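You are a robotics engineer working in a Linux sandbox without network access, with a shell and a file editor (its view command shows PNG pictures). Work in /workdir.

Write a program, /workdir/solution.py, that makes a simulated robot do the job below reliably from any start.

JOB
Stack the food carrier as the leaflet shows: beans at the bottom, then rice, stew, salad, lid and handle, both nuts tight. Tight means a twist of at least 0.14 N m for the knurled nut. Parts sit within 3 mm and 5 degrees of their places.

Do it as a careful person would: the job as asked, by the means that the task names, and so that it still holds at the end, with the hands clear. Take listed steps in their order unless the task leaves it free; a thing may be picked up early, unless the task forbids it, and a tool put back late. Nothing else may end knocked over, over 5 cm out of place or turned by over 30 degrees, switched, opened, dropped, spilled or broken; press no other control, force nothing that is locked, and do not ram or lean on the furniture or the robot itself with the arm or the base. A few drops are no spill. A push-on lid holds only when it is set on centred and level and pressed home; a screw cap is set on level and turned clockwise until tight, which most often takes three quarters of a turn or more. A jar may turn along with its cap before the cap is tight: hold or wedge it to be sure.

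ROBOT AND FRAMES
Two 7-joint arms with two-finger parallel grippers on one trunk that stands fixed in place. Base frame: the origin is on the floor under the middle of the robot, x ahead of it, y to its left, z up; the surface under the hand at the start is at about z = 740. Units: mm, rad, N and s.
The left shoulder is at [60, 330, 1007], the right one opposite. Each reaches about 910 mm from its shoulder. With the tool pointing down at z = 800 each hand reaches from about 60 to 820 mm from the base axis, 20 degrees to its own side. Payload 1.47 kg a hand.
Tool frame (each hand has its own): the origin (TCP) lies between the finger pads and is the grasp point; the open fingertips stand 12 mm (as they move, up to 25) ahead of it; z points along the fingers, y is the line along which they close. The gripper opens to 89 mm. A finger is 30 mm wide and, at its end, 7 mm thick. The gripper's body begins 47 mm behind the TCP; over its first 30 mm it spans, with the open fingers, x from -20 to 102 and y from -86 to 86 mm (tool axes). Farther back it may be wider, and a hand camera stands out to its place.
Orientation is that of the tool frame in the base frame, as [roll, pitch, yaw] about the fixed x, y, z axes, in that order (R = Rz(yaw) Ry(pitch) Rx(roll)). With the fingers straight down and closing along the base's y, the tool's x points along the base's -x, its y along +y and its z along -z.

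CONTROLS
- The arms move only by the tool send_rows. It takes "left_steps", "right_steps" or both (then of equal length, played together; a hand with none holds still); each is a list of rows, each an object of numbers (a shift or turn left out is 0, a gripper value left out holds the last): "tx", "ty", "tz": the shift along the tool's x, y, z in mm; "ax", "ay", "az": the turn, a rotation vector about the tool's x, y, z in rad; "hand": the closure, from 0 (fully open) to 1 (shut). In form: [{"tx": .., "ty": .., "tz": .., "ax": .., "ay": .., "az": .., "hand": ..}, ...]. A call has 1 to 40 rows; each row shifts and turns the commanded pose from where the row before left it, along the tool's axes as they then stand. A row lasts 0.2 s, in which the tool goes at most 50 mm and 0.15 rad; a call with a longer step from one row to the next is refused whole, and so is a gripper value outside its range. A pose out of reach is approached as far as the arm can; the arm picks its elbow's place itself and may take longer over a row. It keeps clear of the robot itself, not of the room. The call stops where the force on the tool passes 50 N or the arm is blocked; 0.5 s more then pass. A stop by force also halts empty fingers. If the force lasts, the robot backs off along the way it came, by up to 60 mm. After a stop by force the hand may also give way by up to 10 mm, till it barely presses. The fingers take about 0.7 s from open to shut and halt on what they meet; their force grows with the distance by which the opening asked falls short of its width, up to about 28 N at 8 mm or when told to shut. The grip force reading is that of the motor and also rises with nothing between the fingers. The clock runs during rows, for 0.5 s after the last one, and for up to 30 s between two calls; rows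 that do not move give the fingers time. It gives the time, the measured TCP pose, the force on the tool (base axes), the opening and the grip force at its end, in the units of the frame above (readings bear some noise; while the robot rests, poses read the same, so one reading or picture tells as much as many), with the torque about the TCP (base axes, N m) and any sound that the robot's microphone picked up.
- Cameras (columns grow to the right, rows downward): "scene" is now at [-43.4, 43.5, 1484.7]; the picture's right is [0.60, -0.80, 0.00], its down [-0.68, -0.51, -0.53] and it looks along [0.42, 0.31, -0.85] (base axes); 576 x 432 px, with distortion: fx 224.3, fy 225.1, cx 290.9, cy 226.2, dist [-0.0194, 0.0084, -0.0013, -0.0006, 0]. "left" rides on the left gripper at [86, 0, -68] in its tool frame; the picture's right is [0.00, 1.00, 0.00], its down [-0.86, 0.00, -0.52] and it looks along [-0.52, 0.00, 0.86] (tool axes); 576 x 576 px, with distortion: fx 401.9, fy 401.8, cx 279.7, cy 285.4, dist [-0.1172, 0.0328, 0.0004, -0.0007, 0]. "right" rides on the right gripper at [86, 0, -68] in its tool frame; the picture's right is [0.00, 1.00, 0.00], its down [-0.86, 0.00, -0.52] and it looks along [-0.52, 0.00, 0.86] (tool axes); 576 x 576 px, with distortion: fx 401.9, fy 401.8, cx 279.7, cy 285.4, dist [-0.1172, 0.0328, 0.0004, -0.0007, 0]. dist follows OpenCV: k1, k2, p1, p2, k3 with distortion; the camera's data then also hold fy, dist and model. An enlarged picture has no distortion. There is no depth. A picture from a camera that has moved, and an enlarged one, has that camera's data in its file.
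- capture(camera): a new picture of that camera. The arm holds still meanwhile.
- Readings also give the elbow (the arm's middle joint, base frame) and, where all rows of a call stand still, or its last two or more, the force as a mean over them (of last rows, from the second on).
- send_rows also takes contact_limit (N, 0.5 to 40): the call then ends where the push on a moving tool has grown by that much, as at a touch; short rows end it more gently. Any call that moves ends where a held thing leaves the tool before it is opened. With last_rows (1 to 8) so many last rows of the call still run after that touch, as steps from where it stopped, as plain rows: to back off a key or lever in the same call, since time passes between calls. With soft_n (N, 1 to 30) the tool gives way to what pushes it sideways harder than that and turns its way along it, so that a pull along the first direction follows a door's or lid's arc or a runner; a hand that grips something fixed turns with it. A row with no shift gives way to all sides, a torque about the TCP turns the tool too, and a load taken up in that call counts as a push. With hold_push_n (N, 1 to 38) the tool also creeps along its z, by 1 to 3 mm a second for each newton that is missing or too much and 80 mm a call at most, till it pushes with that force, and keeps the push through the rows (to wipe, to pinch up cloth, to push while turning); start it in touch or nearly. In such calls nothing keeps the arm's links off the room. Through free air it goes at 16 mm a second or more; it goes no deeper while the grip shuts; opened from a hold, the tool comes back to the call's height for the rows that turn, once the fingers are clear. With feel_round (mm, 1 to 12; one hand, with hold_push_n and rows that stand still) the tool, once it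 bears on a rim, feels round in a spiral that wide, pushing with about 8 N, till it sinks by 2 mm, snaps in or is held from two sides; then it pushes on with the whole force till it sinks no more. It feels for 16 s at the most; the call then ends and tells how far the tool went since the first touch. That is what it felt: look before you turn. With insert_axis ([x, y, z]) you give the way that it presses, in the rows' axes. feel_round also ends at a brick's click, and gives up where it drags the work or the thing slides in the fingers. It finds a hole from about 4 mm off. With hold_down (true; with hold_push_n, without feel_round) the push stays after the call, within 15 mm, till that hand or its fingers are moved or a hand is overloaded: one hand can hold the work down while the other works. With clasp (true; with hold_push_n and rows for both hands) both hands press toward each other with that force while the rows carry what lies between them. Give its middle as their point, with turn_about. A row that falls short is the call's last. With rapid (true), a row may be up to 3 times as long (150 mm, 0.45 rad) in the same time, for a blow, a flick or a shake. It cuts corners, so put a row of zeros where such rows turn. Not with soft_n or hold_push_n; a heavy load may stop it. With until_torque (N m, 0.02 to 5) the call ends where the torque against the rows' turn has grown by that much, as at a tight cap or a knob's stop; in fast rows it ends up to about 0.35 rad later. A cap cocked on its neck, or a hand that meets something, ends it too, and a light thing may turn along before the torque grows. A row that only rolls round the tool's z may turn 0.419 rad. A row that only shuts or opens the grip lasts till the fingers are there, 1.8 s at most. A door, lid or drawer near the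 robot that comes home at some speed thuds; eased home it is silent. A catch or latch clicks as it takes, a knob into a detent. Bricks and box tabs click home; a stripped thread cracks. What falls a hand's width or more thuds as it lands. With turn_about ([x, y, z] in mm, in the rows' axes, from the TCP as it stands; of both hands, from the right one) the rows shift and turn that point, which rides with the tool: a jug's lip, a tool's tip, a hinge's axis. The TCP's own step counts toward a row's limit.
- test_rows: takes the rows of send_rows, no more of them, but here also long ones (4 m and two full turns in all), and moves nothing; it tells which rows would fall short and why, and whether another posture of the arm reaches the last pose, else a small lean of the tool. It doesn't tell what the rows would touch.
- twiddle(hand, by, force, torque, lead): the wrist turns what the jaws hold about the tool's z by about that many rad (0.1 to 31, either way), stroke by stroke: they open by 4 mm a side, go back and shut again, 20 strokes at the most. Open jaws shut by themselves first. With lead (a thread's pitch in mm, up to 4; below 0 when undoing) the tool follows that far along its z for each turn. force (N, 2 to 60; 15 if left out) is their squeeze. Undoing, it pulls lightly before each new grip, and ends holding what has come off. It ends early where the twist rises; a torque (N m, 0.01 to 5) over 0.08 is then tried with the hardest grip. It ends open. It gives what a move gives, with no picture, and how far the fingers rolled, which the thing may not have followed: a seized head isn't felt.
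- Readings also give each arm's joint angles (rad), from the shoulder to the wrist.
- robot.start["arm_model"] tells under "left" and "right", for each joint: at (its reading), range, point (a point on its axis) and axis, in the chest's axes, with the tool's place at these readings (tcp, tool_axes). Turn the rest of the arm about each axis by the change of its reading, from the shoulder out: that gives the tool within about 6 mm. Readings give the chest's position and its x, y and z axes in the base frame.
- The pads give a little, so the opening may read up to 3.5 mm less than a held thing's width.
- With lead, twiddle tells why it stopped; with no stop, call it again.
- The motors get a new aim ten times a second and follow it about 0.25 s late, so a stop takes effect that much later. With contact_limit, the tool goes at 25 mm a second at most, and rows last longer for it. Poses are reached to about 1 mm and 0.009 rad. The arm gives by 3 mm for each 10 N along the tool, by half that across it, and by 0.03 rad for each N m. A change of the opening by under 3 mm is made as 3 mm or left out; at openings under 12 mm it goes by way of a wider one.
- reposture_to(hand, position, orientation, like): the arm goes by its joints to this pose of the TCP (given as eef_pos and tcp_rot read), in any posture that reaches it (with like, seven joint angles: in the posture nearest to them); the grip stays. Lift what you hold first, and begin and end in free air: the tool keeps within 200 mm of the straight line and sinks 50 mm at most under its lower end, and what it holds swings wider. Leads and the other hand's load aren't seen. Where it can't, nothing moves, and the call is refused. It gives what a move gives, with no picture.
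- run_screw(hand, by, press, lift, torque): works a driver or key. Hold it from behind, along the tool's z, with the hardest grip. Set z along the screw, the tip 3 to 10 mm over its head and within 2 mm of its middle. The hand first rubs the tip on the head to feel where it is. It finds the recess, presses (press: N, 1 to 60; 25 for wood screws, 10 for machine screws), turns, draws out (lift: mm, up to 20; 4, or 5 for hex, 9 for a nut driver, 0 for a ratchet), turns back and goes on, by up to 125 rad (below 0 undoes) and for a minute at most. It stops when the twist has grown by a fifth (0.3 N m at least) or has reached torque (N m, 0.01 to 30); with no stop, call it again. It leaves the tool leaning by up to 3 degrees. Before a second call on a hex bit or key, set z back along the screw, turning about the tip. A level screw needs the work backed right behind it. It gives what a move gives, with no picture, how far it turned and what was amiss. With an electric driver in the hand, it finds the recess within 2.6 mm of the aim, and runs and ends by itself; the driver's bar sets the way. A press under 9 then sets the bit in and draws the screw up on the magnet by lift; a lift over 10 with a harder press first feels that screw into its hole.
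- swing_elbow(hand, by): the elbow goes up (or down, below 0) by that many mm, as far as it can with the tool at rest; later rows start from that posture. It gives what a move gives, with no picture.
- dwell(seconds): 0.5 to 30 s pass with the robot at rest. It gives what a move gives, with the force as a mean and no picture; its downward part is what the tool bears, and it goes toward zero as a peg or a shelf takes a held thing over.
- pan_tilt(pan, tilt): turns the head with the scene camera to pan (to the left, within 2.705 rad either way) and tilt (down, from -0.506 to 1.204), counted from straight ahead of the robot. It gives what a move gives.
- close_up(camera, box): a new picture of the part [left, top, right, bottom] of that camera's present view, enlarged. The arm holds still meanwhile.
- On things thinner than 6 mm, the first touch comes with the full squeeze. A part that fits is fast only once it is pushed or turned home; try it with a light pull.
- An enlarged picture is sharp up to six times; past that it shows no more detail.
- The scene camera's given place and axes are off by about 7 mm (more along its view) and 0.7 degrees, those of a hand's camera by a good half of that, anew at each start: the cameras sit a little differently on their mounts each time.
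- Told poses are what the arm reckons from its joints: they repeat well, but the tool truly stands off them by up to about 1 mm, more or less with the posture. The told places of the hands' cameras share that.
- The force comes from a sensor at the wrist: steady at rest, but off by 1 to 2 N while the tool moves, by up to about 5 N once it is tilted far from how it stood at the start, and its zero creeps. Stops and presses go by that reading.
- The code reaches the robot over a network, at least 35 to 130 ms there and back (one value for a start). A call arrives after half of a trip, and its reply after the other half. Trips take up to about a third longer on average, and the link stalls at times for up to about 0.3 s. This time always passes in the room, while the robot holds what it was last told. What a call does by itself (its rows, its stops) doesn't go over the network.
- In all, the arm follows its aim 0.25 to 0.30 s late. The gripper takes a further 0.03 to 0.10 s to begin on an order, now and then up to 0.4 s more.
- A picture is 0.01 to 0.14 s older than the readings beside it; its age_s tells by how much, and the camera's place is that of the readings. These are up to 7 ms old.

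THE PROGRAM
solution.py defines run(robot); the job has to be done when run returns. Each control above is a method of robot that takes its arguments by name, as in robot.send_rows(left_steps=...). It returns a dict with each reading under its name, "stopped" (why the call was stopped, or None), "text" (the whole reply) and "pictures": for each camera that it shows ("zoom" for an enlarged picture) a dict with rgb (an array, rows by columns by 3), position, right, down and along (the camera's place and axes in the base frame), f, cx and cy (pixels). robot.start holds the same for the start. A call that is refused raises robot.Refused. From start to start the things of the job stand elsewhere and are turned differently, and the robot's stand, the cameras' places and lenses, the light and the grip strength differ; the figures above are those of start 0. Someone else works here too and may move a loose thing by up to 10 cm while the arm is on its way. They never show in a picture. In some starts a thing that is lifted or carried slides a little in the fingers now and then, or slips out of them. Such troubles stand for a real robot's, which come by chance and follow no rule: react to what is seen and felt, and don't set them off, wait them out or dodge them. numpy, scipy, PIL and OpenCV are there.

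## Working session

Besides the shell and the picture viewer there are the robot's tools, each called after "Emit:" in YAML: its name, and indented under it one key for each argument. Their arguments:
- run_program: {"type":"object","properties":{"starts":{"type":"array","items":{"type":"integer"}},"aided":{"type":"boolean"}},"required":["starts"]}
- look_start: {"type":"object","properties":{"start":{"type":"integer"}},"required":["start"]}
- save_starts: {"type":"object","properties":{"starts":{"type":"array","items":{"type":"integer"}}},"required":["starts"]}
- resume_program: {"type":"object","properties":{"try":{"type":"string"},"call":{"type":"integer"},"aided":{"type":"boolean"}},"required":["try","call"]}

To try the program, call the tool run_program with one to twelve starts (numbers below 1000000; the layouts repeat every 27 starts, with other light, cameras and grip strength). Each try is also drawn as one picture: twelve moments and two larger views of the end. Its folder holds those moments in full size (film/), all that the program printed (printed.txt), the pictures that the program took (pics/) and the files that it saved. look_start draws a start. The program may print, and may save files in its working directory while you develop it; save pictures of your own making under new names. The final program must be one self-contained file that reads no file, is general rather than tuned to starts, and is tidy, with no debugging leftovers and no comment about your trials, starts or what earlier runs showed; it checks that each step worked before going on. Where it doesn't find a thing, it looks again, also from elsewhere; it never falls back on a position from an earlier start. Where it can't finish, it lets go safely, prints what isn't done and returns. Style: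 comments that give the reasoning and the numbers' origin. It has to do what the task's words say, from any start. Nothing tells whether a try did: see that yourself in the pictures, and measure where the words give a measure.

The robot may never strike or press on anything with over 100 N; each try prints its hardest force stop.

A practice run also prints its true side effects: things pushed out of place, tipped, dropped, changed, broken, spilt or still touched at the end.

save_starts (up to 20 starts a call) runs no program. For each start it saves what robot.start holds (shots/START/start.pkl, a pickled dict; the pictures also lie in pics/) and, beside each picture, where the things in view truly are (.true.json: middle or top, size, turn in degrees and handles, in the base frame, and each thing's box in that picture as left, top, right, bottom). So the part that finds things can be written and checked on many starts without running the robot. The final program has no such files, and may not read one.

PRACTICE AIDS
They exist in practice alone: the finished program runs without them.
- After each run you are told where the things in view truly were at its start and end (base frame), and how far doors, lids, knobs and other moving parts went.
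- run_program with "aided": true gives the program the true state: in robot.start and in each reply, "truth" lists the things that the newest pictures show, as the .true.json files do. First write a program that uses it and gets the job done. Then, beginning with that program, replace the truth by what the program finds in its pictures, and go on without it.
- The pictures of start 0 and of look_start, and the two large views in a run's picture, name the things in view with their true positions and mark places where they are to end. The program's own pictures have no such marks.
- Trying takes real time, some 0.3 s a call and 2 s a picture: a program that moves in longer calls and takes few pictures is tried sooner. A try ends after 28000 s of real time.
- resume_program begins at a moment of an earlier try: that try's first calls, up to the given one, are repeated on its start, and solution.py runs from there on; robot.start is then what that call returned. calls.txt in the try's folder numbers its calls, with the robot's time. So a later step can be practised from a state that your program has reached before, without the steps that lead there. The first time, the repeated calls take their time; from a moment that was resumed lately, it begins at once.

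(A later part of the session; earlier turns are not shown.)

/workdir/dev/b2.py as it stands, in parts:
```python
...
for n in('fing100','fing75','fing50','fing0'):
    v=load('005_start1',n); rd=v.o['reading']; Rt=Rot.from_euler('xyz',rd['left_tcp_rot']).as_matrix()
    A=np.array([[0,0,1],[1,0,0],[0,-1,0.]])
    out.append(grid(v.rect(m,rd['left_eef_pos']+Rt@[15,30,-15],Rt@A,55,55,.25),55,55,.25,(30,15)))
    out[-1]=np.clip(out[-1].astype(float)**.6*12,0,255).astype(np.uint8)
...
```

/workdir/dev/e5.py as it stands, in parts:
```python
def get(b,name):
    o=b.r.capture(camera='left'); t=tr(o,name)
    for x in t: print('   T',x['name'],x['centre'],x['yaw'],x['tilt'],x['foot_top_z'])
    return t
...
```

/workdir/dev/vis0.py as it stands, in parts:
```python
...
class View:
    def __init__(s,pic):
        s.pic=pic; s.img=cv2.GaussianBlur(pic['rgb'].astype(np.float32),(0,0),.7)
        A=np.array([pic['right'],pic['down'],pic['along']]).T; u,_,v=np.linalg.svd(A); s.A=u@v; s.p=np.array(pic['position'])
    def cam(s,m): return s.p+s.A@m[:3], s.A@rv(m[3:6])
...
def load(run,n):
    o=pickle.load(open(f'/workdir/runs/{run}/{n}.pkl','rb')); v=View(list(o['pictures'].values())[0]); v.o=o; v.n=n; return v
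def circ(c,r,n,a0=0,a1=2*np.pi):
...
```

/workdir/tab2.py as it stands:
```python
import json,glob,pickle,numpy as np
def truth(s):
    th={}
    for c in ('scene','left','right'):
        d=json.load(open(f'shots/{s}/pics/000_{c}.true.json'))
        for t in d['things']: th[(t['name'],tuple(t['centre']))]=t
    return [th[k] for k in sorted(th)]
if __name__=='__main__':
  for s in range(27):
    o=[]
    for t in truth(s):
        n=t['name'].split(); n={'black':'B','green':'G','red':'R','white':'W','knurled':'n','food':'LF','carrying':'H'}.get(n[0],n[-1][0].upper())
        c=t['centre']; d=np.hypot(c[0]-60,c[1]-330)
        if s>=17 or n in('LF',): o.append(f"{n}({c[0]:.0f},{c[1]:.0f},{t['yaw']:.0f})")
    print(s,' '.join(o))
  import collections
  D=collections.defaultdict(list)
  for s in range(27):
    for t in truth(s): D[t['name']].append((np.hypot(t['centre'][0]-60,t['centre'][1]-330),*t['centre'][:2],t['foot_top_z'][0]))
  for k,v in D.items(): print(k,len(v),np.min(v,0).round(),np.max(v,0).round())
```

View /workdir/pics/m.png

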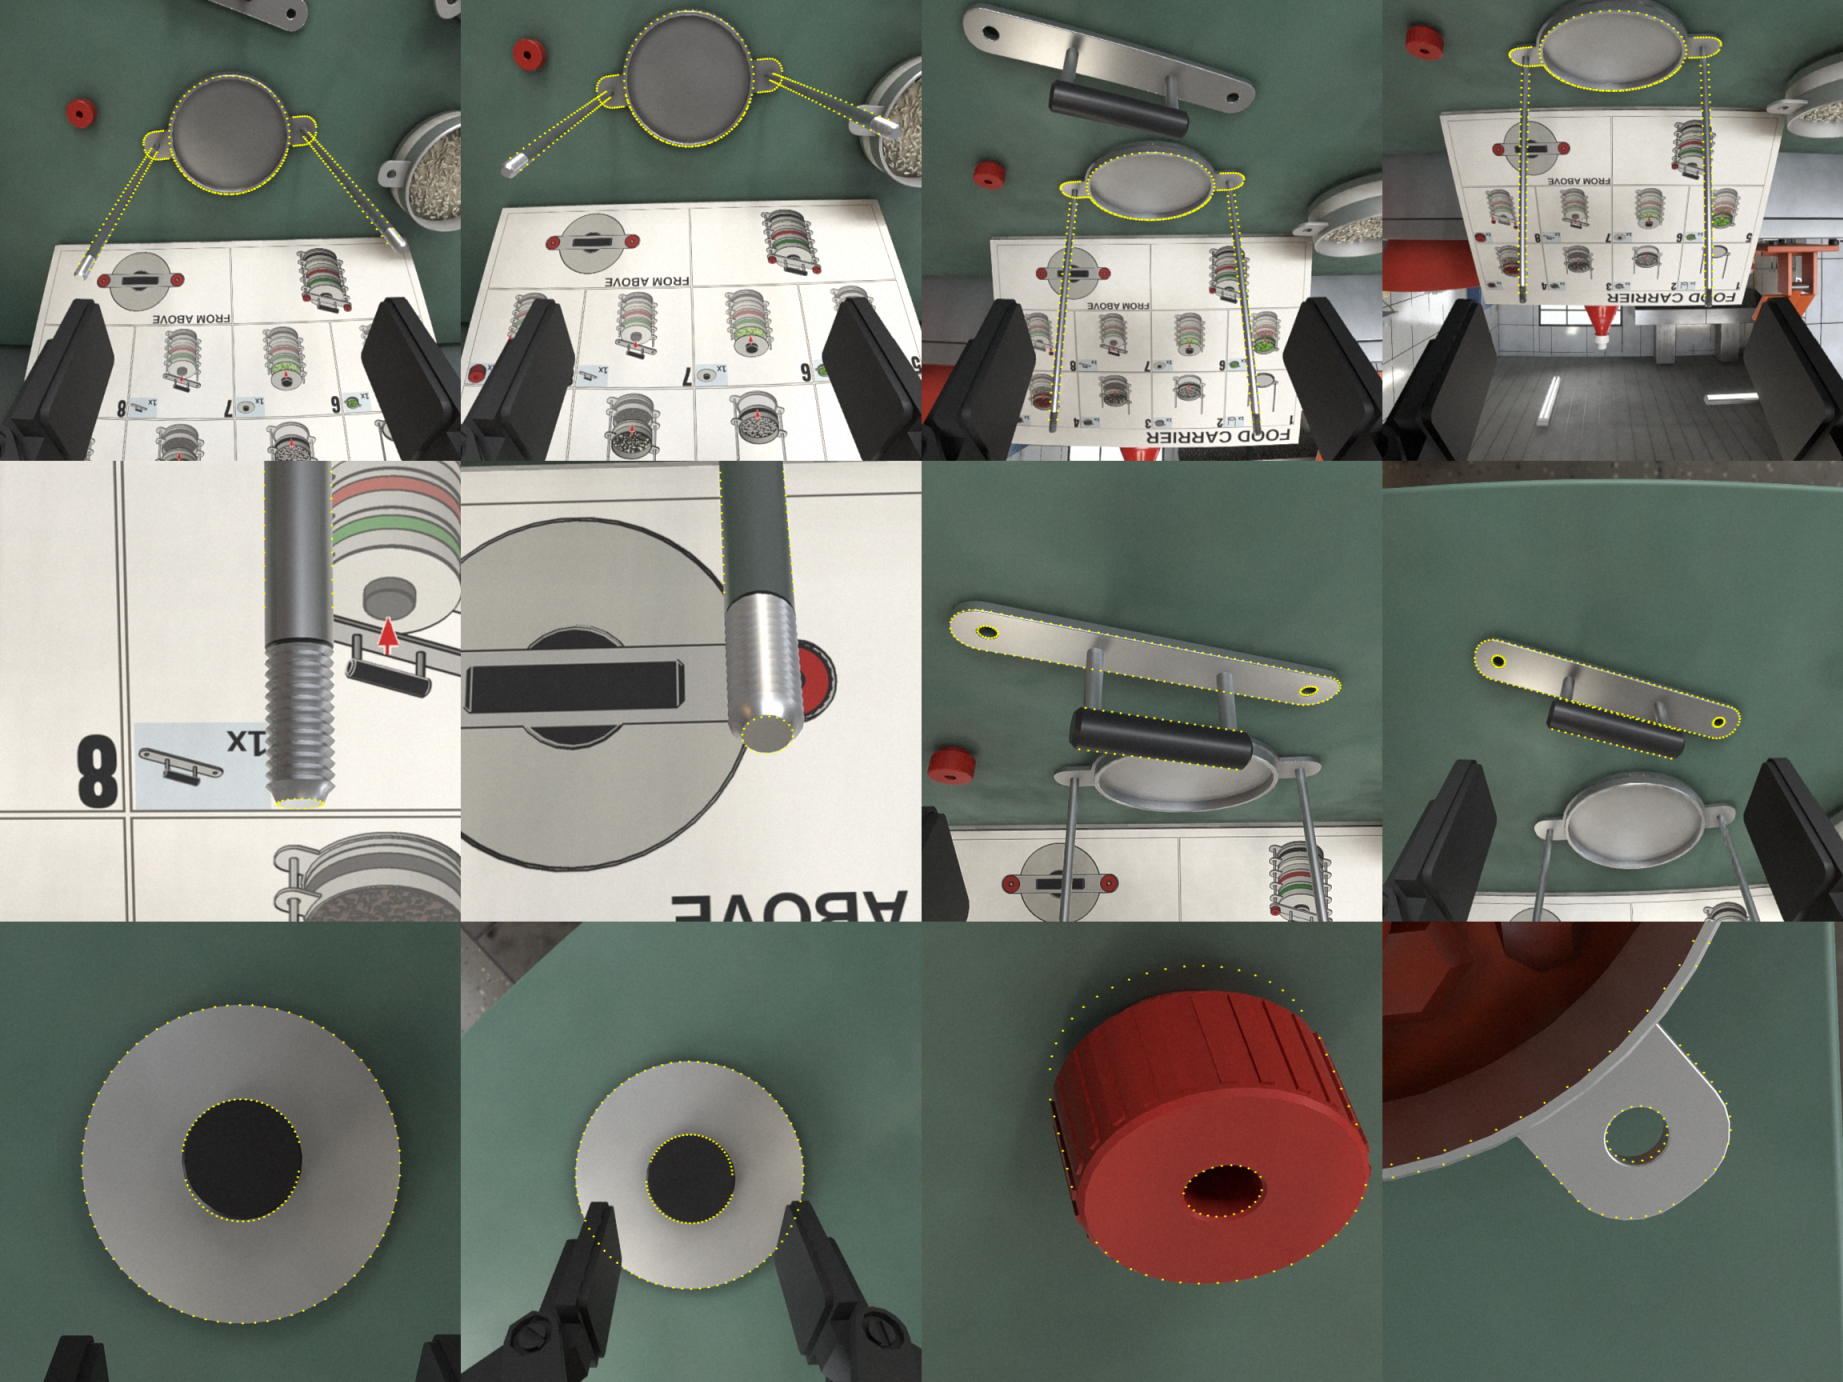

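```bash
cd /workdir; mkdir -p src; df -h . | tail -1
cat > src/p1.py <<'E'
"""Stack the food carrier: four pans, lid, handle and two knurled nuts.

The left hand does the work and its camera does all the measuring: the parts'
outlines are matched to the edges in its pictures.  Units are mm, rad and N.
"""
import cv2
import numpy as np
from scipy.spatial.transform import Rotation

# ---------------------------------------------------------------- the parts
# Sizes of the parts, measured in enlarged pictures.  A part's origin is the
# middle of its underside; its x runs through the two holes or rods.
TABLE = 740.0                     # height of the top, from the task
RIM_IN, RIM_OUT = 55.2, 57.8      # radii of the rim, of pans and dish alike
PAN_HEIGHT, EAR_TOP = 46.0, 40.0
FOOD_TOP = 28.0                   # the food lies 18 mm under the rim
DISH_FLOOR, DISH_RIM = 5.0, 11.0
PAN_PITCH = 40.0                  # a pan's foot sinks 6 mm into the one below
ROD_X, ROD_RADIUS, ROD_TOP = 72.0, 3.0, 206.0
HOLE_RADIUS = 4.7                 # so a hole has 1.7 mm of play on a rod
LID_RADIUS, LID_EDGE, LID_FACE = 58.9, 8.0, 10.5
KNOB_RADIUS, KNOB_TOP = 21.0, 23.0
STRAP_TOP, BAR_Z, BAR_RADIUS, BAR_END = 5.0, 40.3, 7.9, 38.0
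NUT_RADIUS, NUT_TOP, NUT_SHOULDER = 12.3, 16.0, 4.0
LEAFLET_SIDE, LEAFLET_DEPTH, LEAFLET_TOP = 210.0, 96.0, 265.0   # an A-frame
PANS = ("beans", "rice", "stew", "salad")                       # bottom first

# ---------------------------------------------------------------- geometry
UP = np.array([0.0, 0.0, 1.0])
DOWN = np.diag([-1.0, 1.0, -1.0])     # fingers down, closing along the base's y


def turn(vector):
    return Rotation.from_rotvec(vector).as_matrix()


def turn_vector(matrix):
    return Rotation.from_matrix(matrix).as_rotvec()


def turn_z(angle):
    c, s = np.cos(angle), np.sin(angle)
    return np.array([[c, -s, 0.0], [s, c, 0.0], [0.0, 0.0, 1.0]])


def heading(angle):
    return np.array([np.cos(angle), np.sin(angle), 0.0])


def bearing(vector):
    return float(np.arctan2(vector[1], vector[0]))


def wrap(angle, period=2 * np.pi):
    return (angle + period / 2) % period - period / 2


def length(vector):
    return np.linalg.norm(vector, axis=-1)


def apart(a, b):
    """Distance of two points as seen from above."""
    return length(np.asarray(a)[..., :2] - np.asarray(b)[..., :2])


class Pose:
    """A place p and axes R (as columns)."""

    def __init__(self, p, R):
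        self.p, self.R = np.array(p, float), np.array(R, float)

    def __matmul__(self, other):
        return Pose(self.place(other.p), self.R @ other.R)

    def inverse(self):
        return Pose(-self.R.T @ self.p, self.R.T)

    def place(self, points):
        return np.asarray(points, float) @ self.R.T + self.p

    def local(self, points):
        return (np.asarray(points, float) - self.p) @ self.R

    def shifted(self, by):
        return Pose(self.p + by, self.R)

    def raised(self, by):
        return self.shifted(by * UP)

    def at_height(self, z):
        return self.raised(z - self.p[2])

    def nudged(self, step):
        """Shifted by step[:3] and turned in place by step[3:], in base axes."""
        return Pose(self.p + step[:3], turn(step[3:]) @ self.R)

    @property
    def yaw(self):
        return bearing(self.R[:, 0])

    @property
    def tilt(self):
        """Angle between the z axis and the plumb line, up or down."""
        return float(np.arccos(min(1.0, abs(self.R[2, 2]))))


def standing(xy, yaw=0.0, z=TABLE):
    return Pose([xy[0], xy[1], z], turn_z(yaw))


# ---------------------------------------------------------------- outlines
# An outline is a list of points on a part's edges with their tangents, as an
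# array of n x 2 x 3.  It depends on the eye's place (in the part's frame),
# since round things show another silhouette from each side.
def arc(centre, radius, count, start=0.0, end=2 * np.pi):
    a = start + (end - start) * (np.arange(count) + 0.5) / count
    c, s, zero = np.cos(a), np.sin(a), 0 * a
    return np.stack([centre + radius * np.stack([c, s, zero], 1),
                     np.stack([-s, c, zero], 1)], 1)


def half_ring(centre, radius, count, eye, far):
    middle = bearing(eye - centre) + (np.pi if far else 0.0)
    return arc(np.array(centre, float), radius, count, middle - 1.4, middle + 1.4)


def line(a, b, count):
    a, b = np.array(a, float), np.array(b, float)
    points = a + (b - a) * (np.arange(count)[:, None] + 0.5) / count
    return np.stack([points, np.tile((b - a) / length(b - a), (count, 1))], 1)


def flanks(a, b, radius, count, eye):
    """The two silhouette lines of a cylinder from a to b."""
    a, b = np.array(a, float), np.array(b, float)
    axis = (b - a) / length(b - a)
    out = eye - a - axis * ((eye - a) @ axis)
    distance = max(length(out), 1.01 * radius)
    out, k = out / distance, radius / distance
    offsets = [radius * (k * out + side * np.sqrt(1 - k * k) * np.cross(axis, out))
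               for side in (1, -1)]
    return np.vstack([line(a + o, b + o, count) for o in offsets])


def tabs(root, tip, half_width, corner, z, count):
    """Two flat tabs with rounded corners, one toward each end of the x axis."""
    one = np.vstack([piece for side in (1, -1) for piece in (
        line([root, side * half_width, z], [tip - corner, side * half_width, z], count),
        arc([tip - corner, side * (half_width - corner), z], corner, 8, 0, side * np.pi / 2))])
    return np.vstack([one, one * [-1, -1, 1]])


def holes(z):
    return np.vstack([arc([side * ROD_X, 0, z], HOLE_RADIUS, 16) for side in (1, -1)])


def rim(z):
    return np.vstack([arc([0, 0, z], RIM_IN, 80), arc([0, 0, z - 0.8], RIM_OUT, 56)])


def past_rim(edges, eye, z):
    """Those edges outside a vessel that its rim, at height z, doesn't hide."""
    points = edges[:, 0]
    share = (z - points[:, 2:]) / (eye[2] - points[:, 2:])
    return edges[length((points + share * (eye - points))[:, :2]) > RIM_OUT + 1]


PAN_EARS = np.vstack([tabs(60, 85, 13.1, 11.3, EAR_TOP, 6), holes(EAR_TOP)])
FRAME_EARS = tabs(61, 85, 14.1, 12.5, 3.8, 5)
STRAP = np.vstack([tabs(0, 85.6, 13.1, 12.3, STRAP_TOP, 18), holes(STRAP_TOP)])


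def pan_outline(eye):
    return np.vstack([rim(PAN_HEIGHT), past_rim(PAN_EARS, eye, PAN_HEIGHT)])


def dish_outline(eye):
    return np.vstack([rim(DISH_RIM), past_rim(FRAME_EARS, eye, DISH_RIM)])


def rod_outline(eye, side, bare_from):
    """One rod from the height where it comes out of the stack."""
    x = side * ROD_X
    # The end is chamfered by 1 mm to a face of 2 mm radius; the face makes the
    # silhouette unless the eye looks down more steeply than the chamfer.
    steep = apart(eye, [x, 0]) < 0.9 * (eye[2] - ROD_TOP)
    radius, z = (2.9, ROD_TOP - 1) if steep else (2.0, ROD_TOP)
    thread = max(bare_from, ROD_TOP - 15)
    edges = [half_ring([x, 0, z], radius, 10, eye, far=True),
             flanks([x, 0, thread], [x, 0, ROD_TOP - 1], ROD_RADIUS - 0.1, 8, eye)]
    if bare_from < thread:
        count = int(np.clip((thread - bare_from) / 4, 4, 30))
        edges.append(flanks([x, 0, bare_from], [x, 0, thread], ROD_RADIUS, count, eye))
    return np.vstack(edges)


def frame_outline(eye):
    return np.vstack([dish_outline(eye)] + [rod_outline(eye, s, 15.0) for s in (1, -1)])


def lid_outline(eye):
    return np.vstack([arc([0, 0, LID_EDGE], LID_RADIUS, 80),
                      half_ring([0, 0, KNOB_TOP - 0.5], KNOB_RADIUS - 0.3, 20, eye, far=True),
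                      half_ring([0, 0, LID_FACE], KNOB_RADIUS, 20, eye, far=False)
                      if apart(eye, [0, 0]) > 2 * KNOB_RADIUS else
                      half_ring([0, 0, KNOB_TOP - 0.5], KNOB_RADIUS - 0.3, 20, eye, far=False)])


def handle_outline(eye):
    bar = flanks([3 - BAR_END, 0, BAR_Z], [BAR_END - 3, 0, BAR_Z], BAR_RADIUS, 16, eye)
    # The bar hides the strap where the line of sight passes through it.
    points = STRAP[:, 0]
    sight = eye - points
    across = np.maximum((sight[:, 1:] ** 2).sum(1), 1e-6)
    share = (([0, BAR_Z] - points[:, 1:]) * sight[:, 1:]).sum(1) / across
    nearest = points + share[:, None] * sight
    hidden = ((share > 0) & (length(nearest[:, 1:] - [0, BAR_Z]) < BAR_RADIUS + 1)
              & (abs(nearest[:, 0]) < BAR_END + 8))
    return np.vstack([STRAP[~hidden], bar])


def nut_outline(eye):
    return np.vstack([half_ring([0, 0, NUT_TOP - 0.7], NUT_RADIUS, 20, eye, far=True),
                      half_ring([0, 0, NUT_SHOULDER], NUT_RADIUS, 20, eye, far=False),
                      flanks([0, 0, NUT_SHOULDER], [0, 0, NUT_TOP - 1], NUT_RADIUS + 0.1, 5, eye),
                      half_ring([0, 0, NUT_TOP - 0.4], 3.2, 8, eye, far=True),
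                      half_ring([0, 0, NUT_TOP], 3.45, 8, eye, far=False)])


def leaflet_outline(eye):
    """The printed face; x points from its foot to under its ridge."""
    foot, ridge = np.array([-LEAFLET_DEPTH, 0, 3.0]), np.array([0, 0, LEAFLET_TOP])
    side = np.array([0, LEAFLET_SIDE, 0])
    return np.vstack([line(foot - side, foot + side, 50), line(foot - side, ridge - side, 25),
                      line(foot + side, ridge + side, 25)])


OUTLINES = {"frame": frame_outline, "lid": lid_outline, "handle": handle_outline,
            "nut": nut_outline, "leaflet": leaflet_outline,
            **{name: pan_outline for name in PANS}}


def kind(name):
    """'nut 1' and 'nut 2' are both of the kind 'nut'."""
    return name.split()[0]


E
cat > src/p2.py <<'E'
# ---------------------------------------------------------------- pictures
FULL_OPENING = 88.8


def finger_reach(opening):
    """How far the fingertips stand ahead of the TCP: they swing on an arc."""
    return float(np.interp(opening, [0, 27, 44, 62, 75, 88.8], [24.7, 25.1, 24, 20.8, 17.3, 12.3]))


def box(x, y, z):
    return np.array([[a, b, c] for a in x for b in y for c in z], float)


def finger_blocks(opening, margin):
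    """Boxes round the fingers in the tool frame: tip, shank and linkage."""
    tip, y = finger_reach(opening), opening / 2
    return [box((-half - margin, half + margin),
                (side * (y - margin), side * (y + thick + margin)),
                (tip - end, tip - start + margin))
            for side in (1, -1)
            for half, thick, start, end in ((16, 7, 0, 17), (16, 12, 17, 42), (18, 24, 41, 55),
                                            (18, 45, 50, 70))]


class Mount:
    """Where a hand's camera sits on its tool.

    The told place is off by some mm and tenths of a degree, anew each time;
    `error` is that offset in the camera's axes, found by calibrate().
    """

    def __init__(self):
        self.told, self.error, self.known = [], np.zeros(6), False

    def note(self, tool, camera):
        self.told.append(tool.inverse() @ camera)

    def on_tool(self):
        """The told mount; a mean, as the TCP's readings bear some noise."""
        turns = Rotation.from_matrix([m.R for m in self.told]).mean()
        return Pose(np.median([m.p for m in self.told], axis=0), turns.as_matrix())


class View:
    """One picture of a hand's camera with all that is known about it."""

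    def __init__(self, picture, mount, tool, opening):
        self.rgb = picture["rgb"].astype(np.float32)
        self.lens = [picture["f"], picture.get("fy", picture["f"]), picture["cx"], picture["cy"]]
        self.distortion = picture.get("dist", np.zeros(5))
        # In an enlarged picture an edge is some pixels wide; all pixel
        # measures grow with it.  500 px is a little over the plain focal length.
        self.grain = max(1.0, np.sqrt(picture["f"] / 500))
        self.smooth = cv2.GaussianBlur(self.rgb, (0, 0), 0.7 * self.grain)
        axes = np.array([picture["right"], picture["down"], picture["along"]]).T
        self.told = Pose(picture["position"], Rotation.from_matrix(axes).as_matrix())
        self.mount, self.opening = mount, opening
        mount.note(tool, self.told)
        # The camera's place is steadier than the TCP's reading.
        self.tool = self.told @ mount.on_tool().inverse()
        self.free = np.ones(self.rgb.shape[:2], np.uint8)
        for block in finger_blocks(opening, 1.0 if mount.known else 6.0):
            self.hide(self.tool.place(block))

    @property
    def camera(self):
        error = self.mount.error
        return self.told @ Pose(error[:3], turn(error[3:]))

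    def project(self, points):
        seen = self.camera.local(points)
        depth = np.maximum(seen[..., 2], 1.0)
        # Far outside the picture the lens's formula folds back; stay short of it.
        x, y = (np.clip(seen[..., i] / depth, -1.5, 1.5) for i in (0, 1))
        k1, k2, p1, p2 = self.distortion[:4]
        r2 = x * x + y * y
        gain = 1 + k1 * r2 + k2 * r2 * r2
        fx, fy, cx, cy = self.lens
        return np.stack([fx * (x * gain + 2 * p1 * x * y + p2 * (r2 + 2 * x * x)) + cx,
                         fy * (y * gain + p1 * (r2 + 2 * y * y) + 2 * p2 * x * y) + cy], -1)

    def hide(self, points):
        """Leave out the pixels that the hull of these points covers."""
        hull = cv2.convexHull(self.project(points).round().astype(np.int32))
        cv2.fillConvexPoly(self.free, hull, 0)

    def shows(self, pixels):
        u, v = (np.round(pixels[..., i]).astype(int) for i in (0, 1))
        rows, columns = self.free.shape
        inside = (u >= 3) & (v >= 3) & (u < columns - 3) & (v < rows - 3)
        return inside & (self.free[np.clip(v, 0, rows - 1), np.clip(u, 0, columns - 1)] > 0)

    def sample(self, pixels):
        pixels = pixels.astype(np.float32)
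        return cv2.remap(self.smooth, pixels[..., 0], pixels[..., 1], cv2.INTER_LINEAR,
                         borderMode=cv2.BORDER_REPLICATE)

    def colours(self, points):
        """The colours at those of the points that the picture shows."""
        pixels = self.project(points)
        pixels = pixels[self.shows(pixels)]
        return self.sample(pixels[None])[0] if len(pixels) else np.zeros((0, 3))

    def ray(self, pixel):
        fx, fy, cx, cy = self.lens
        flat = cv2.undistortPoints(np.array([[pixel]], float), np.array(
            [[fx, 0, cx], [0, fy, cy], [0, 0, 1]]), np.array(self.distortion, float))
        return self.camera.R @ np.append(flat.ravel(), 1.0)

    def on_level(self, pixel, z):
        ray, eye = self.ray(pixel), self.camera.p
        return eye + ray * (z - eye[2]) / min(ray[2], -1e-3)


# ---------------------------------------------------------------- edge fitting
FAINTEST_EDGE = 3.0     # grey levels per pixel; the pictures' grain stays below


class Edges:
    """What a picture shows across an outline, within `reach` pixels of it."""

    def __init__(self, view, outline, pose, spread=None, reach=3.0):
        edges = outline(pose.local(view.camera.p))
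        self.view, self.total = view, len(edges)
        edges = edges[view.shows(view.project(pose.place(edges[:, 0])))]
        self.points = pose.place(edges[:, 0])
        self.count = len(edges)
        if not self.count:
            return
        pixels = view.project(self.points)
        along = view.project(self.points + 0.2 * edges[:, 1] @ pose.R.T) - pixels
        along *= view.grain / np.maximum(length(along), 1e-9)[:, None]
        across = along[:, ::-1] * [1, -1]
        # By how many grains each point moves across its edge per mm of shift ...
        self.by_shift = np.stack([((view.project(self.points + 0.2 * axis) - pixels) * across).sum(1)
                                  for axis in np.eye(3)], 1) / (0.2 * view.grain ** 2)
        # ... and so per step of the whole pose.
        self.by_step = self.about(pose.p)
        if spread is not None:
            reach += min(40.0, np.percentile(length(self.by_step * spread), 90) * 2.2)
        reach = np.ceil(reach)
        self.offsets = np.arange(-reach, reach + 0.1, 0.5)
        ladder = np.arange(-reach - 1, reach + 1.1, 0.5)
        across_line = pixels[:, None] + ladder[:, None] * across[:, None]
        profile = sum(view.sample(across_line + k * along[:, None]) for k in (-1.3, 0, 1.3)) / 3
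        slope = length(profile[:, 2:] - profile[:, :-2])
        before, here, after = slope[:, :-2], slope[:, 1:-1], slope[:, 2:]
        peak = (here >= before) & (here > after) & (here > FAINTEST_EDGE)
        # Strong edges count little more than clear ones: a glint is no better.
        self.strength = peak * here / (here + 2 * FAINTEST_EDGE)
        self.exact = self.offsets + 0.25 * (before - after) / np.minimum(
            before - 2 * here + after, -1e-6)

    def about(self, centre):
        return np.hstack([self.by_shift, np.cross(self.points - centre, self.by_shift)])

    def support(self, steps, blur):
        """How well each of these steps would lay the outline on edges."""
        tent = np.clip(1 - abs(self.offsets[:, None] - self.offsets) / (2 * blur), 0, 1)
        near = (self.strength[:, None, :] * tent).max(2)
        near -= near.mean(1, keepdims=True)       # clutter fits everywhere: no merit
        index = np.round((steps @ self.by_step.T - self.offsets[0]) * 2).astype(int)
        return near[np.arange(self.count), np.clip(index, 0, len(self.offsets) - 1)].sum(1)

    def nearest(self, width):
        """Each point's distance to its likeliest edge, and the weight of that."""
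        merit = self.strength * np.exp(-0.5 * (self.offsets / width) ** 2)
        rows, best = np.arange(self.count), merit.argmax(1)
        found = merit[rows, best] > 0.01
        miss = np.where(found, self.exact[rows, best], 0.0)
        return miss, found * self.strength[rows, best] / (1 + (2 * miss / width) ** 2)


class Fit:
    """A fitted pose; `quality` is the share of its visible outline that lies on
    edges, `seen` the share of the outline that is visible."""

    def __init__(self, pose, quality, seen):
        self.pose, self.quality, self.seen = pose, quality, seen

    def good(self, quality=0.55, seen=0.45):
        return self.quality >= quality and self.seen >= seen


def flat_spread(shift, yaw=0.0, rise=0.0):
    """The doubt about a thing that stands level."""
    return np.array([shift, shift, rise, 0.0, 0.0, yaw])


def fit(views, outline, guess, spread):
    """The pose near `guess` at which the outline lies on the pictures' edges.

    `spread` is the guess's standard deviation along and about the base's axes.
    A shrinking random search finds the right edges among their neighbours,
    then least squares settle on them.
    """
    def gather(pose, **how):
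        every = [Edges(view, outline, pose, **how) for view in views]
        return [e for e in every if e.count], sum(e.total for e in every)

    dice = np.random.default_rng(0)
    pose, gone = guess, np.zeros(6)
    for share in (1.0, 0.35):
        edges, _ = gather(pose, spread=share * spread)
        if not edges:
            return Fit(guess, 0.0, 0.0)
        pull = 0.01 * sum(e.count for e in edges) / np.maximum(spread, 1e-9) ** 2
        scale = max(np.median(length(e.by_step * share * spread)) for e in edges)
        best = np.zeros((1, 6))
        for narrow in (1.0, 0.4, 0.15):
            steps = dice.normal(size=(1200, 6)) * share * narrow * spread
            steps = np.vstack([best, steps + best[np.arange(1200) % len(best)]])
            blur = float(np.clip(0.25 * narrow * scale, 0.75, 3.0))
            merit = sum(e.support(steps, blur) for e in edges) - (steps + gone) ** 2 @ pull / 2
            best = steps[np.argsort(-merit)[:8]]
        pose, gone = pose.nudged(best[0]), gone + best[0]
    loose = spread > 0
    for width in (2.0, 1.4, 1.0, 1.0):
        edges, total = gather(pose, reach=2 * width + 1)
        if not edges:
            return Fit(guess, 0.0, 0.0)
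        miss, weight = np.hstack([e.nearest(width) for e in edges])
        slopes = np.vstack([e.by_step for e in edges])[:, loose]
        # Neighbouring points err alike, so each counts as 1.5 px, not as its 0.3.
        pull = (1.5 / spread[loose]) ** 2
        step = np.zeros(6)
        step[loose] = np.linalg.solve(slopes.T * weight @ slopes + np.diag(pull),
                                      slopes.T @ (weight * miss) - pull * gone[loose])
        pose, gone = pose.nudged(step), gone + step
    return Fit(pose, float(np.mean((weight > 0) & (abs(miss) < 1.0))), len(miss) / total)


def calibrate(mount, sightings, poses):
    """Find the camera's mount error together with the parts' places.

    `sightings` are pairs of a view and the name of a part that stood still in
    it.  Views with the wrist rolled differently pin the offset across the tool;
    the parts' known sizes and the table's height pin the rest.
    """
    names = sorted({name for _, name in sightings})
    size = 6 + 3 * len(names)
    # The task gives the mount as good to about 4 mm and 0.4 degrees.
    pull = (1.5 / np.array([4.0] * 3 + [0.007] * 3 + [30.0, 30.0, 0.3] * len(names))) ** 2
    for width in (2.5, 1.8, 1.2, 1.0, 1.0):
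        normal, right = np.diag(pull), np.zeros(size)
        right[:6] = -pull[:6] * mount.error
        for view, name in sightings:
            edges = Edges(view, OUTLINES[kind(name)], poses[name], reach=2 * width + 1)
            if not edges.count:
                continue
            miss, weight = edges.nearest(width)
            camera, slopes = view.camera, np.zeros((edges.count, size))
            moved = -edges.about(camera.p)
            slopes[:, :3], slopes[:, 3:6] = moved[:, :3] @ camera.R, moved[:, 3:] @ camera.R
            at = 6 + 3 * names.index(name)
            slopes[:, at:at + 3] = edges.by_step[:, [0, 1, 5]]
            normal += slopes.T * weight @ slopes
            right += slopes.T @ (weight * miss)
        step = np.linalg.solve(normal, right)
        mount.error = mount.error + step[:6]
        for name, (x, y, yaw) in zip(names, step[6:].reshape(-1, 3)):
            poses[name] = poses[name].nudged(np.array([x, y, 0, 0, 0, yaw]))


# ---------------------------------------------------------------- finding parts
def tint(rgb):
    """Red and blue against green, as logarithms: shade doesn't change them."""
    logs = np.log(np.asarray(rgb, np.float32) + 6)
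    return logs[..., [0, 2]] - logs[..., 1:2]


def is_red(rgb):
    return tint(rgb)[..., 0] > 0.5


def is_leafy(rgb):
    return (tint(rgb)[..., 1] < -0.5) & (tint(rgb)[..., 0] < -0.1)


def disc_points(pose, z, inner, outer):
    """Points all over a level ring on a part."""
    return pose.place(np.vstack([arc([0, 0, z], r, 40)[:, 0] for r in np.linspace(inner, outer, 5)]))


class Plan:
    """A picture redrawn from straight above, as if all lay at height z."""

    STEP = 2.0      # mm per cell

    def __init__(self, view, z):
        eye, ahead = view.camera.p, view.camera.R[:, 2]
        height = eye[2] - z
        centre = eye + ahead * height * 0.8
        half = min(450.0, 1.1 * height + 60)
        axis = np.arange(-half, half, self.STEP)
        x, y = np.meshgrid(centre[0] + axis, centre[1] + axis, indexing="ij")
        self.points = np.stack([x, y, np.full_like(x, z)], -1)
        pixels = view.project(self.points)
        self.valid = cv2.erode(view.shows(pixels).astype(np.uint8), np.ones((3, 3))) > 0
        # Blur the picture by as much as it shrinks, lest thin rims fall between cells.
        shrink = view.lens[0] * self.STEP / height
        blurred = cv2.GaussianBlur(view.rgb, (0, 0), max(0.6, 0.4 * shrink))
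        self.rgb = cv2.remap(blurred, *np.moveaxis(pixels.astype(np.float32), -1, 0), cv2.INTER_LINEAR)
        gx, gy = (cv2.Sobel(self.rgb, -1, i, 1 - i, scale=0.125) for i in (0, 1))
        # Edge directions as doubled angles, so that dark to light and light to
        # dark count alike; their length is near 1 for any clear edge.
        xx, yy, xy = (gx * gx).sum(2), (gy * gy).sum(2), (gx * gy).sum(2)
        gain = (self.valid / (xx + yy + 30)).astype(np.float32)
        self.grain = [cv2.GaussianBlur(c * gain, (0, 0), 0.6) for c in (xx - yy, 2 * xy)]

    def match(self, edges, yaw):
        """How well the flat outline, so turned, fits at each cell: up to 1."""
        points, tangents = (edges[:, i] @ turn_z(yaw).T for i in (0, 1))
        cells = np.round(points[:, :2] / self.STEP).astype(int)
        half = abs(cells).max()
        doubled = 2 * np.arctan2(tangents[:, 1], tangents[:, 0]) + np.pi
        total = 0
        for grain, weight in zip(self.grain, (np.cos(doubled), np.sin(doubled))):
            kernel = np.zeros((2 * half + 1,) * 2, np.float32)
            np.add.at(kernel, tuple((cells + half).T), weight / len(cells))
            total = total + cv2.filter2D(grain, -1, kernel, borderType=cv2.BORDER_CONSTANT)
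        return total

    def best_places(self, edges, yaws, least, count):
        """The best few places and turns for an outline, 40 mm apart or more."""
        matches = np.array([self.match(edges, yaw) for yaw in yaws])
        best, places = matches.max(0), []
        while len(places) < count and best.max() > least:
            cell = np.unravel_index(best.argmax(), best.shape)
            places.append(standing(self.points[cell], yaws[matches[(slice(None), *cell)].argmax()]))
            best[apart(self.points, self.points[cell]) < 40] = 0
        return places


class Finder:
    """Finds the parts that stand on the table, anywhere in a picture."""

    def __init__(self, views, shoulder):
        # The table fills most of the band that the arm works in.
        band = np.array([shoulder * [1, 1, 0] + r * heading(a) + TABLE * UP
                         for r in range(450, 700, 10) for a in np.arange(-0.5, 0.9, 0.02)])
        colours = np.vstack([view.colours(band) for view in views])
        tints = tint(colours)
        self.table = np.median(tints, axis=0)
        for _ in range(3):
            self.table = np.median(tints[length(tints - self.table) < 0.15], axis=0)

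    def is_table(self, rgb):
        # Bare steel lies about 0.35 from the table's tint: draw the line halfway.
        return length(tint(rgb) - self.table) < 0.17

    def surroundings(self, view, pose, radius):
        """The share of table round a place, and the table's brightness there."""
        ring = view.colours(disc_points(pose, 0, radius, radius + 25))
        table = self.is_table(ring)
        if not table.any():
            return 0.0, 1.0
        return table.mean(), np.percentile(ring[table].mean(1), 70)

    def contents(self, view, pose):
        """Which pan this is, by its food."""
        food = view.colours(disc_points(pose, 0.5 * (FOOD_TOP + PAN_HEIGHT), 8, 36))
        around, brightness = self.surroundings(view, pose, 70)
        if len(food) < 60 or around < 0.25:
            return None
        grey = food.mean(1)
        if is_red(food).mean() > 0.5:
            return "stew"
        if is_leafy(food).mean() > 0.5:
            return "salad"
        if np.median(grey) < 0.55 * brightness:
            return "beans"
        # Grains make rice speckled; the dish and the lid are smooth.
        speckle = np.median(abs(np.diff(grey))) / np.median(grey)
        return "rice" if speckle > 0.025 and self.is_table(food).mean() < 0.3 else None

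    def is_what_it_seems(self, view, name, pose):
        """Whether the colours inside a fitted outline are that part's."""
        if name in PANS:
            return self.contents(view, pose) == name
        around, brightness = self.surroundings(view, pose, 18 if name == "nut" else 66)
        if name == "nut":
            face = view.colours(disc_points(pose, NUT_TOP, 6, 10))
            return around > 0.4 and len(face) > 100 and is_red(face).mean() > 0.8
        if name == "handle":
            dark = view.colours(pose.place(line([-30, 0, BAR_Z], [30, 0, BAR_Z], 30)[:, 0]))
            light = view.colours(pose.place(np.vstack(
                [line([s * 45, 0, STRAP_TOP], [s * 64, 0, STRAP_TOP], 15)[:, 0] for s in (1, -1)])))
        else:
            dark = view.colours(disc_points(pose, KNOB_TOP if name == "lid" else DISH_FLOOR, 3, 14))
            light = view.colours(disc_points(pose, LID_EDGE, 38, 48))
        if min(len(dark), len(light)) < 10 or around < 0.25 or self.is_table(light).mean() > 0.5:
            return False
        black_middle = np.median(dark) < 0.7 * np.median(light)
        if name == "frame":
            return not black_middle and np.median(light) > 0.55 * brightness
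        return black_middle and not is_red(light).any()

    def turned(self, view, outline, pose):
        """A round part's pose, turned to where its ears show best."""
        def merit(yaw):
            edges = Edges(view, outline, standing(pose.p, yaw, pose.p[2]))
            return edges.nearest(2.0)[1].sum() if edges.count else 0.0
        return standing(pose.p, max(np.arange(0, np.pi, 0.05), key=merit), pose.p[2])

    def guesses(self, view, wanted):
        """Rough places of things that might be the wanted parts."""
        # Until the mount is known the height is doubtful too.
        rise = 0.5 if view.mount.known else 4.0
        centred = flat_spread(3.0, rise=rise)
        if wanted & set(PANS):
            ring = arc([0, 0, 0], RIM_OUT - 1, 120)
            for pose in Plan(view, TABLE + PAN_HEIGHT).best_places(ring, [0.0], 0.2, 7):
                name = self.contents(view, pose)
                if name in wanted:
                    pose = fit([view], lambda eye: rim(PAN_HEIGHT), pose, centred).pose
                    yield name, self.turned(view, pan_outline, pose)
        if wanted & {"frame", "lid", "handle"}:
            plan = Plan(view, TABLE + LID_EDGE)
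            for pose in plan.best_places(arc([0, 0, 0], RIM_OUT + 0.7, 120), [0.0], 0.2, 7):
                if "lid" in wanted and self.is_what_it_seems(view, "lid", pose):
                    yield "lid", pose
                elif "frame" in wanted and self.is_what_it_seems(view, "frame", pose):
                    pose = fit([view], lambda eye: rim(DISH_RIM), pose, centred).pose
                    yield "frame", self.turned(view, dish_outline, pose)
            if "handle" in wanted:
                strap = tabs(0, 85.6, 13.1, 12.3, 0, 16)
                for pose in plan.best_places(strap, np.arange(0, np.pi, 0.07), 0.25, 5):
                    if self.is_what_it_seems(view, "handle", pose):
                        yield "handle", pose
        if "nut" in wanted:
            red = (is_red(view.smooth) & (view.free > 0)).astype(np.uint8)
            _, _, stats, middles = cv2.connectedComponentsWithStats(red)
            for area, middle in zip(stats[1:, cv2.CC_STAT_AREA], middles[1:]):
                place = view.on_level(middle, TABLE + 0.6 * NUT_TOP)
                radius = view.lens[0] * NUT_RADIUS / max(view.camera.local(place)[2], 1.0)
                if 0.55 < area / (np.pi * radius ** 2) < 1.8:
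                    yield "nut", standing(place)

    def find(self, view, wanted):
        """The wanted kinds of parts that the picture shows, as (kind, Fit)."""
        found = []
        for name, pose in self.guesses(view, set(wanted)):
            rise = 0.0 if view.mount.known else 4.0
            spread = flat_spread(2.5, 0.0 if name in ("lid", "nut") else 0.04, rise)
            result = fit([view], OUTLINES[name], pose, spread)
            if result.good() and self.is_what_it_seems(view, name, result.pose):
                found.append((name, result))
        return found


E
cat > dev/t1.py <<'E'
import sys,pickle,time; sys.path.insert(0,'/workdir')
exec(open('/workdir/src/p1.py').read()+open('/workdir/src/p2.py').read())
from tab2 import truth
np.set_printoptions(suppress=True,precision=1,linewidth=170)
NM={'black bean pan':'beans','white rice pan':'rice','red stew pan':'stew','green salad pan':'salad','carrier frame':'frame','carrier lid':'lid','carrying handle':'handle','knurled nut':'nut'}
def work(s):
    st=pickle.load(open(f'/workdir/shots/{s}/start.pkl','rb')); V=[]
    for h in('left','right'):
        V.append(View(st['pictures'][h],Mount(),Pose(st[h+'_eef_pos'],Rotation.from_euler('xyz',st[h+'_tcp_rot']).as_matrix()),88.8))
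    T=[t for t in truth(s) if t['name'] in NM]; o=f'{s}:'
    for v in V:
        F=Finder([v],np.array([60,330,1007.])); t0=time.time(); f=F.find(v,set(NM.values())); got=set()
        for n,r in f:
            c=[t for t in T if NM[t['name']]==n and apart(t['centre'],r.pose.p)<20]
            if not c: o+=f' FALSE[{n} {r.pose.p} q{r.quality:.2f}]'; continue
            got.add(id(c[0])); dy=np.degrees(wrap(r.pose.yaw-np.radians(c[0]['yaw']),np.pi)) if n not in('lid','nut') else 0
            o+=f' {n[:2]}{r.quality*100:.0f}'+(f'(YAW{dy:.0f})' if abs(dy)>2.5 else '')
        for t in T:
            if id(t) in got: continue
            n=NM[t['name']]; p=standing(t['centre'],np.radians(t['yaw'])); e=Edges(v,OUTLINES[n],p)
            if e.count/e.total>.7:
                r=fit([v],OUTLINES[n],p,flat_spread(5,.02,4)); o+=f' MISS[{n} seen{e.count/e.total:.2f} q{r.quality:.2f} {F.is_what_it_seems(v,n,r.pose)}]'
        o+=f' |{time.time()-t0:.1f}s'
    return o
if __name__=='__main__':
    from multiprocessing import Pool
    cv2.setNumThreads(1)
    with Pool(2) as p:
        for o in p.imap(work,range(27)): print(o)
E
OMP_NUM_THREADS=1 python3 dev/t1.py
```

```text
/dev/vda        252G  1.7G   80G   3% /
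0: st94 fr81 ha83 |1.6s be99 sa91 FALSE[handle [826.8 230.8 740.4] q0.60] nu100 nu98 |1.7s
1: st85 ri70 |1.7s sa96 be100 nu100 |1.8s
2: be99 sa95 ri95 st98 fr87 FALSE[frame [583.7 751.5 741.3] q0.56] ha88 nu100 |1.8s be95 sa93 nu92 nu100 |1.6s
3: st97 fr70(YAW3) ha88 |1.9s be97 sa95 nu100 nu98 |1.5s
4: st91 be91 FALSE[rice [762.1 587.3 741.6] q0.67] fr80 ha83 nu100 |1.9s be98 sa91 nu100 nu100 |1.9s
5: be83 FALSE[rice [691.6 559.  740.9] q0.71] fr72 ha84 MISS[stew seen0.85 q0.77 True] |2.1s be98 sa68(YAW16) nu98 nu98 |1.7s
6: st98 sa93 ri96 fr81 MISS[handle seen1.00 q0.64 True] |1.9s be97 sa94 nu94 nu97 |1.5s
7: be95 sa97 fr80 ha86 MISS[rice seen0.78 q0.82 False] |1.8s sa89 be92 nu100 nu100 |1.4s
8: st83 ri90 fr84 FALSE[frame [735.6 576.4 743.7] q0.62] FALSE[lid [858.7 474.3 740.6] q0.55] MISS[handle seen1.00 q0.87 True] |1.7s be91 sa88 nu100 nu100 |1.6s
9: st90 ri92 be90 FALSE[rice [633.3 639.2 741.1] q0.66] fr79 li99 ha85 |1.7s be84 FALSE[salad [648.8 229.5 740.5] q0.62] nu100 nu100 |1.7s
10: st94 FALSE[rice [676.2 640.8 735.3] q0.61] fr87 ha86 |1.8s be82 nu100 nu100 |1.3s
11: st60(YAW-50) be85 fr82 ha84 |1.7s be99 sa98 nu100 nu98 |1.8s
12: be81 st74 fr75 ha85 nu100 |1.9s sa84 be94 nu98 nu98 |1.7s
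13: st98 ri90 FALSE[frame [750.9 599.7 747.7] q0.58] fr83 li100 ha91 |2.0s be99 nu100 MISS[nut seen1.00 q0.98 False] |1.1s
14: st97 ri80 fr76 li100 ha87 |1.7s be96 nu97 MISS[nut seen1.00 q0.98 False] |1.2s
15: st89 ri92 be87 fr81 li100 ha88 |1.8s be87 sa86 nu95 MISS[nut seen1.00 q0.98 False] |1.6s
16: st80 ri74(YAW-3) li99 |1.6s be84 sa83 nu100 nu100 |1.6s
17: be97 st98 sa75 ri71 fr63(YAW3) ha78 |2.0s be89 sa88 nu94 nu100 |1.6s
18: st92 FALSE[rice [680.1 591.1 738.6] q0.67] FALSE[rice [812.8 514.7 739.6] q0.55] fr82 li100 ha88 |1.8s be100 sa100 nu98 nu98 |1.5s
19: st92 ri77 fr77 ha81 |1.8s be98 sa71 MISS[nut seen1.00 q0.48 False] MISS[nut seen1.00 q0.97 False] |1.9s
20: st89 FALSE[rice [631.7 615.  741.2] q0.57] fr78 FALSE[frame [670.1 628.3 748.5] q0.56] FALSE[lid [813.3 531.  743.6] q0.58] MISS[handle seen1.00 q0.86 True] |1.8s be85 sa76 nu100 nu100 |1.8s
21: be91 st97 sa84 ri93 fr85 MISS[handle seen1.00 q0.83 True] |2.0s sa96 be97 nu97 nu100 |1.4s
22: st96 ri93 be90 fr82 FALSE[frame [732.8 609.1 740.4] q0.58] li100 ha92 |1.7s be100 sa93 nu98 nu100 |1.7s
23: st94 ri96 fr77 ha94 |1.8s be99 sa75(YAW16) ha75 nu100 nu100 |1.6s
24: st98 fr78 ha90 |1.8s be97 sa92 nu100 MISS[nut seen1.00 q0.97 False] |1.7s
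25: st64(YAW-72) ri70(YAW29) li86 |1.4s be99 sa69(YAW-71) nu98 nu100 |1.8s
26: be94 st98 ri91 fr85 ha91 |1.7s nu95 nu100 |1.3s
```

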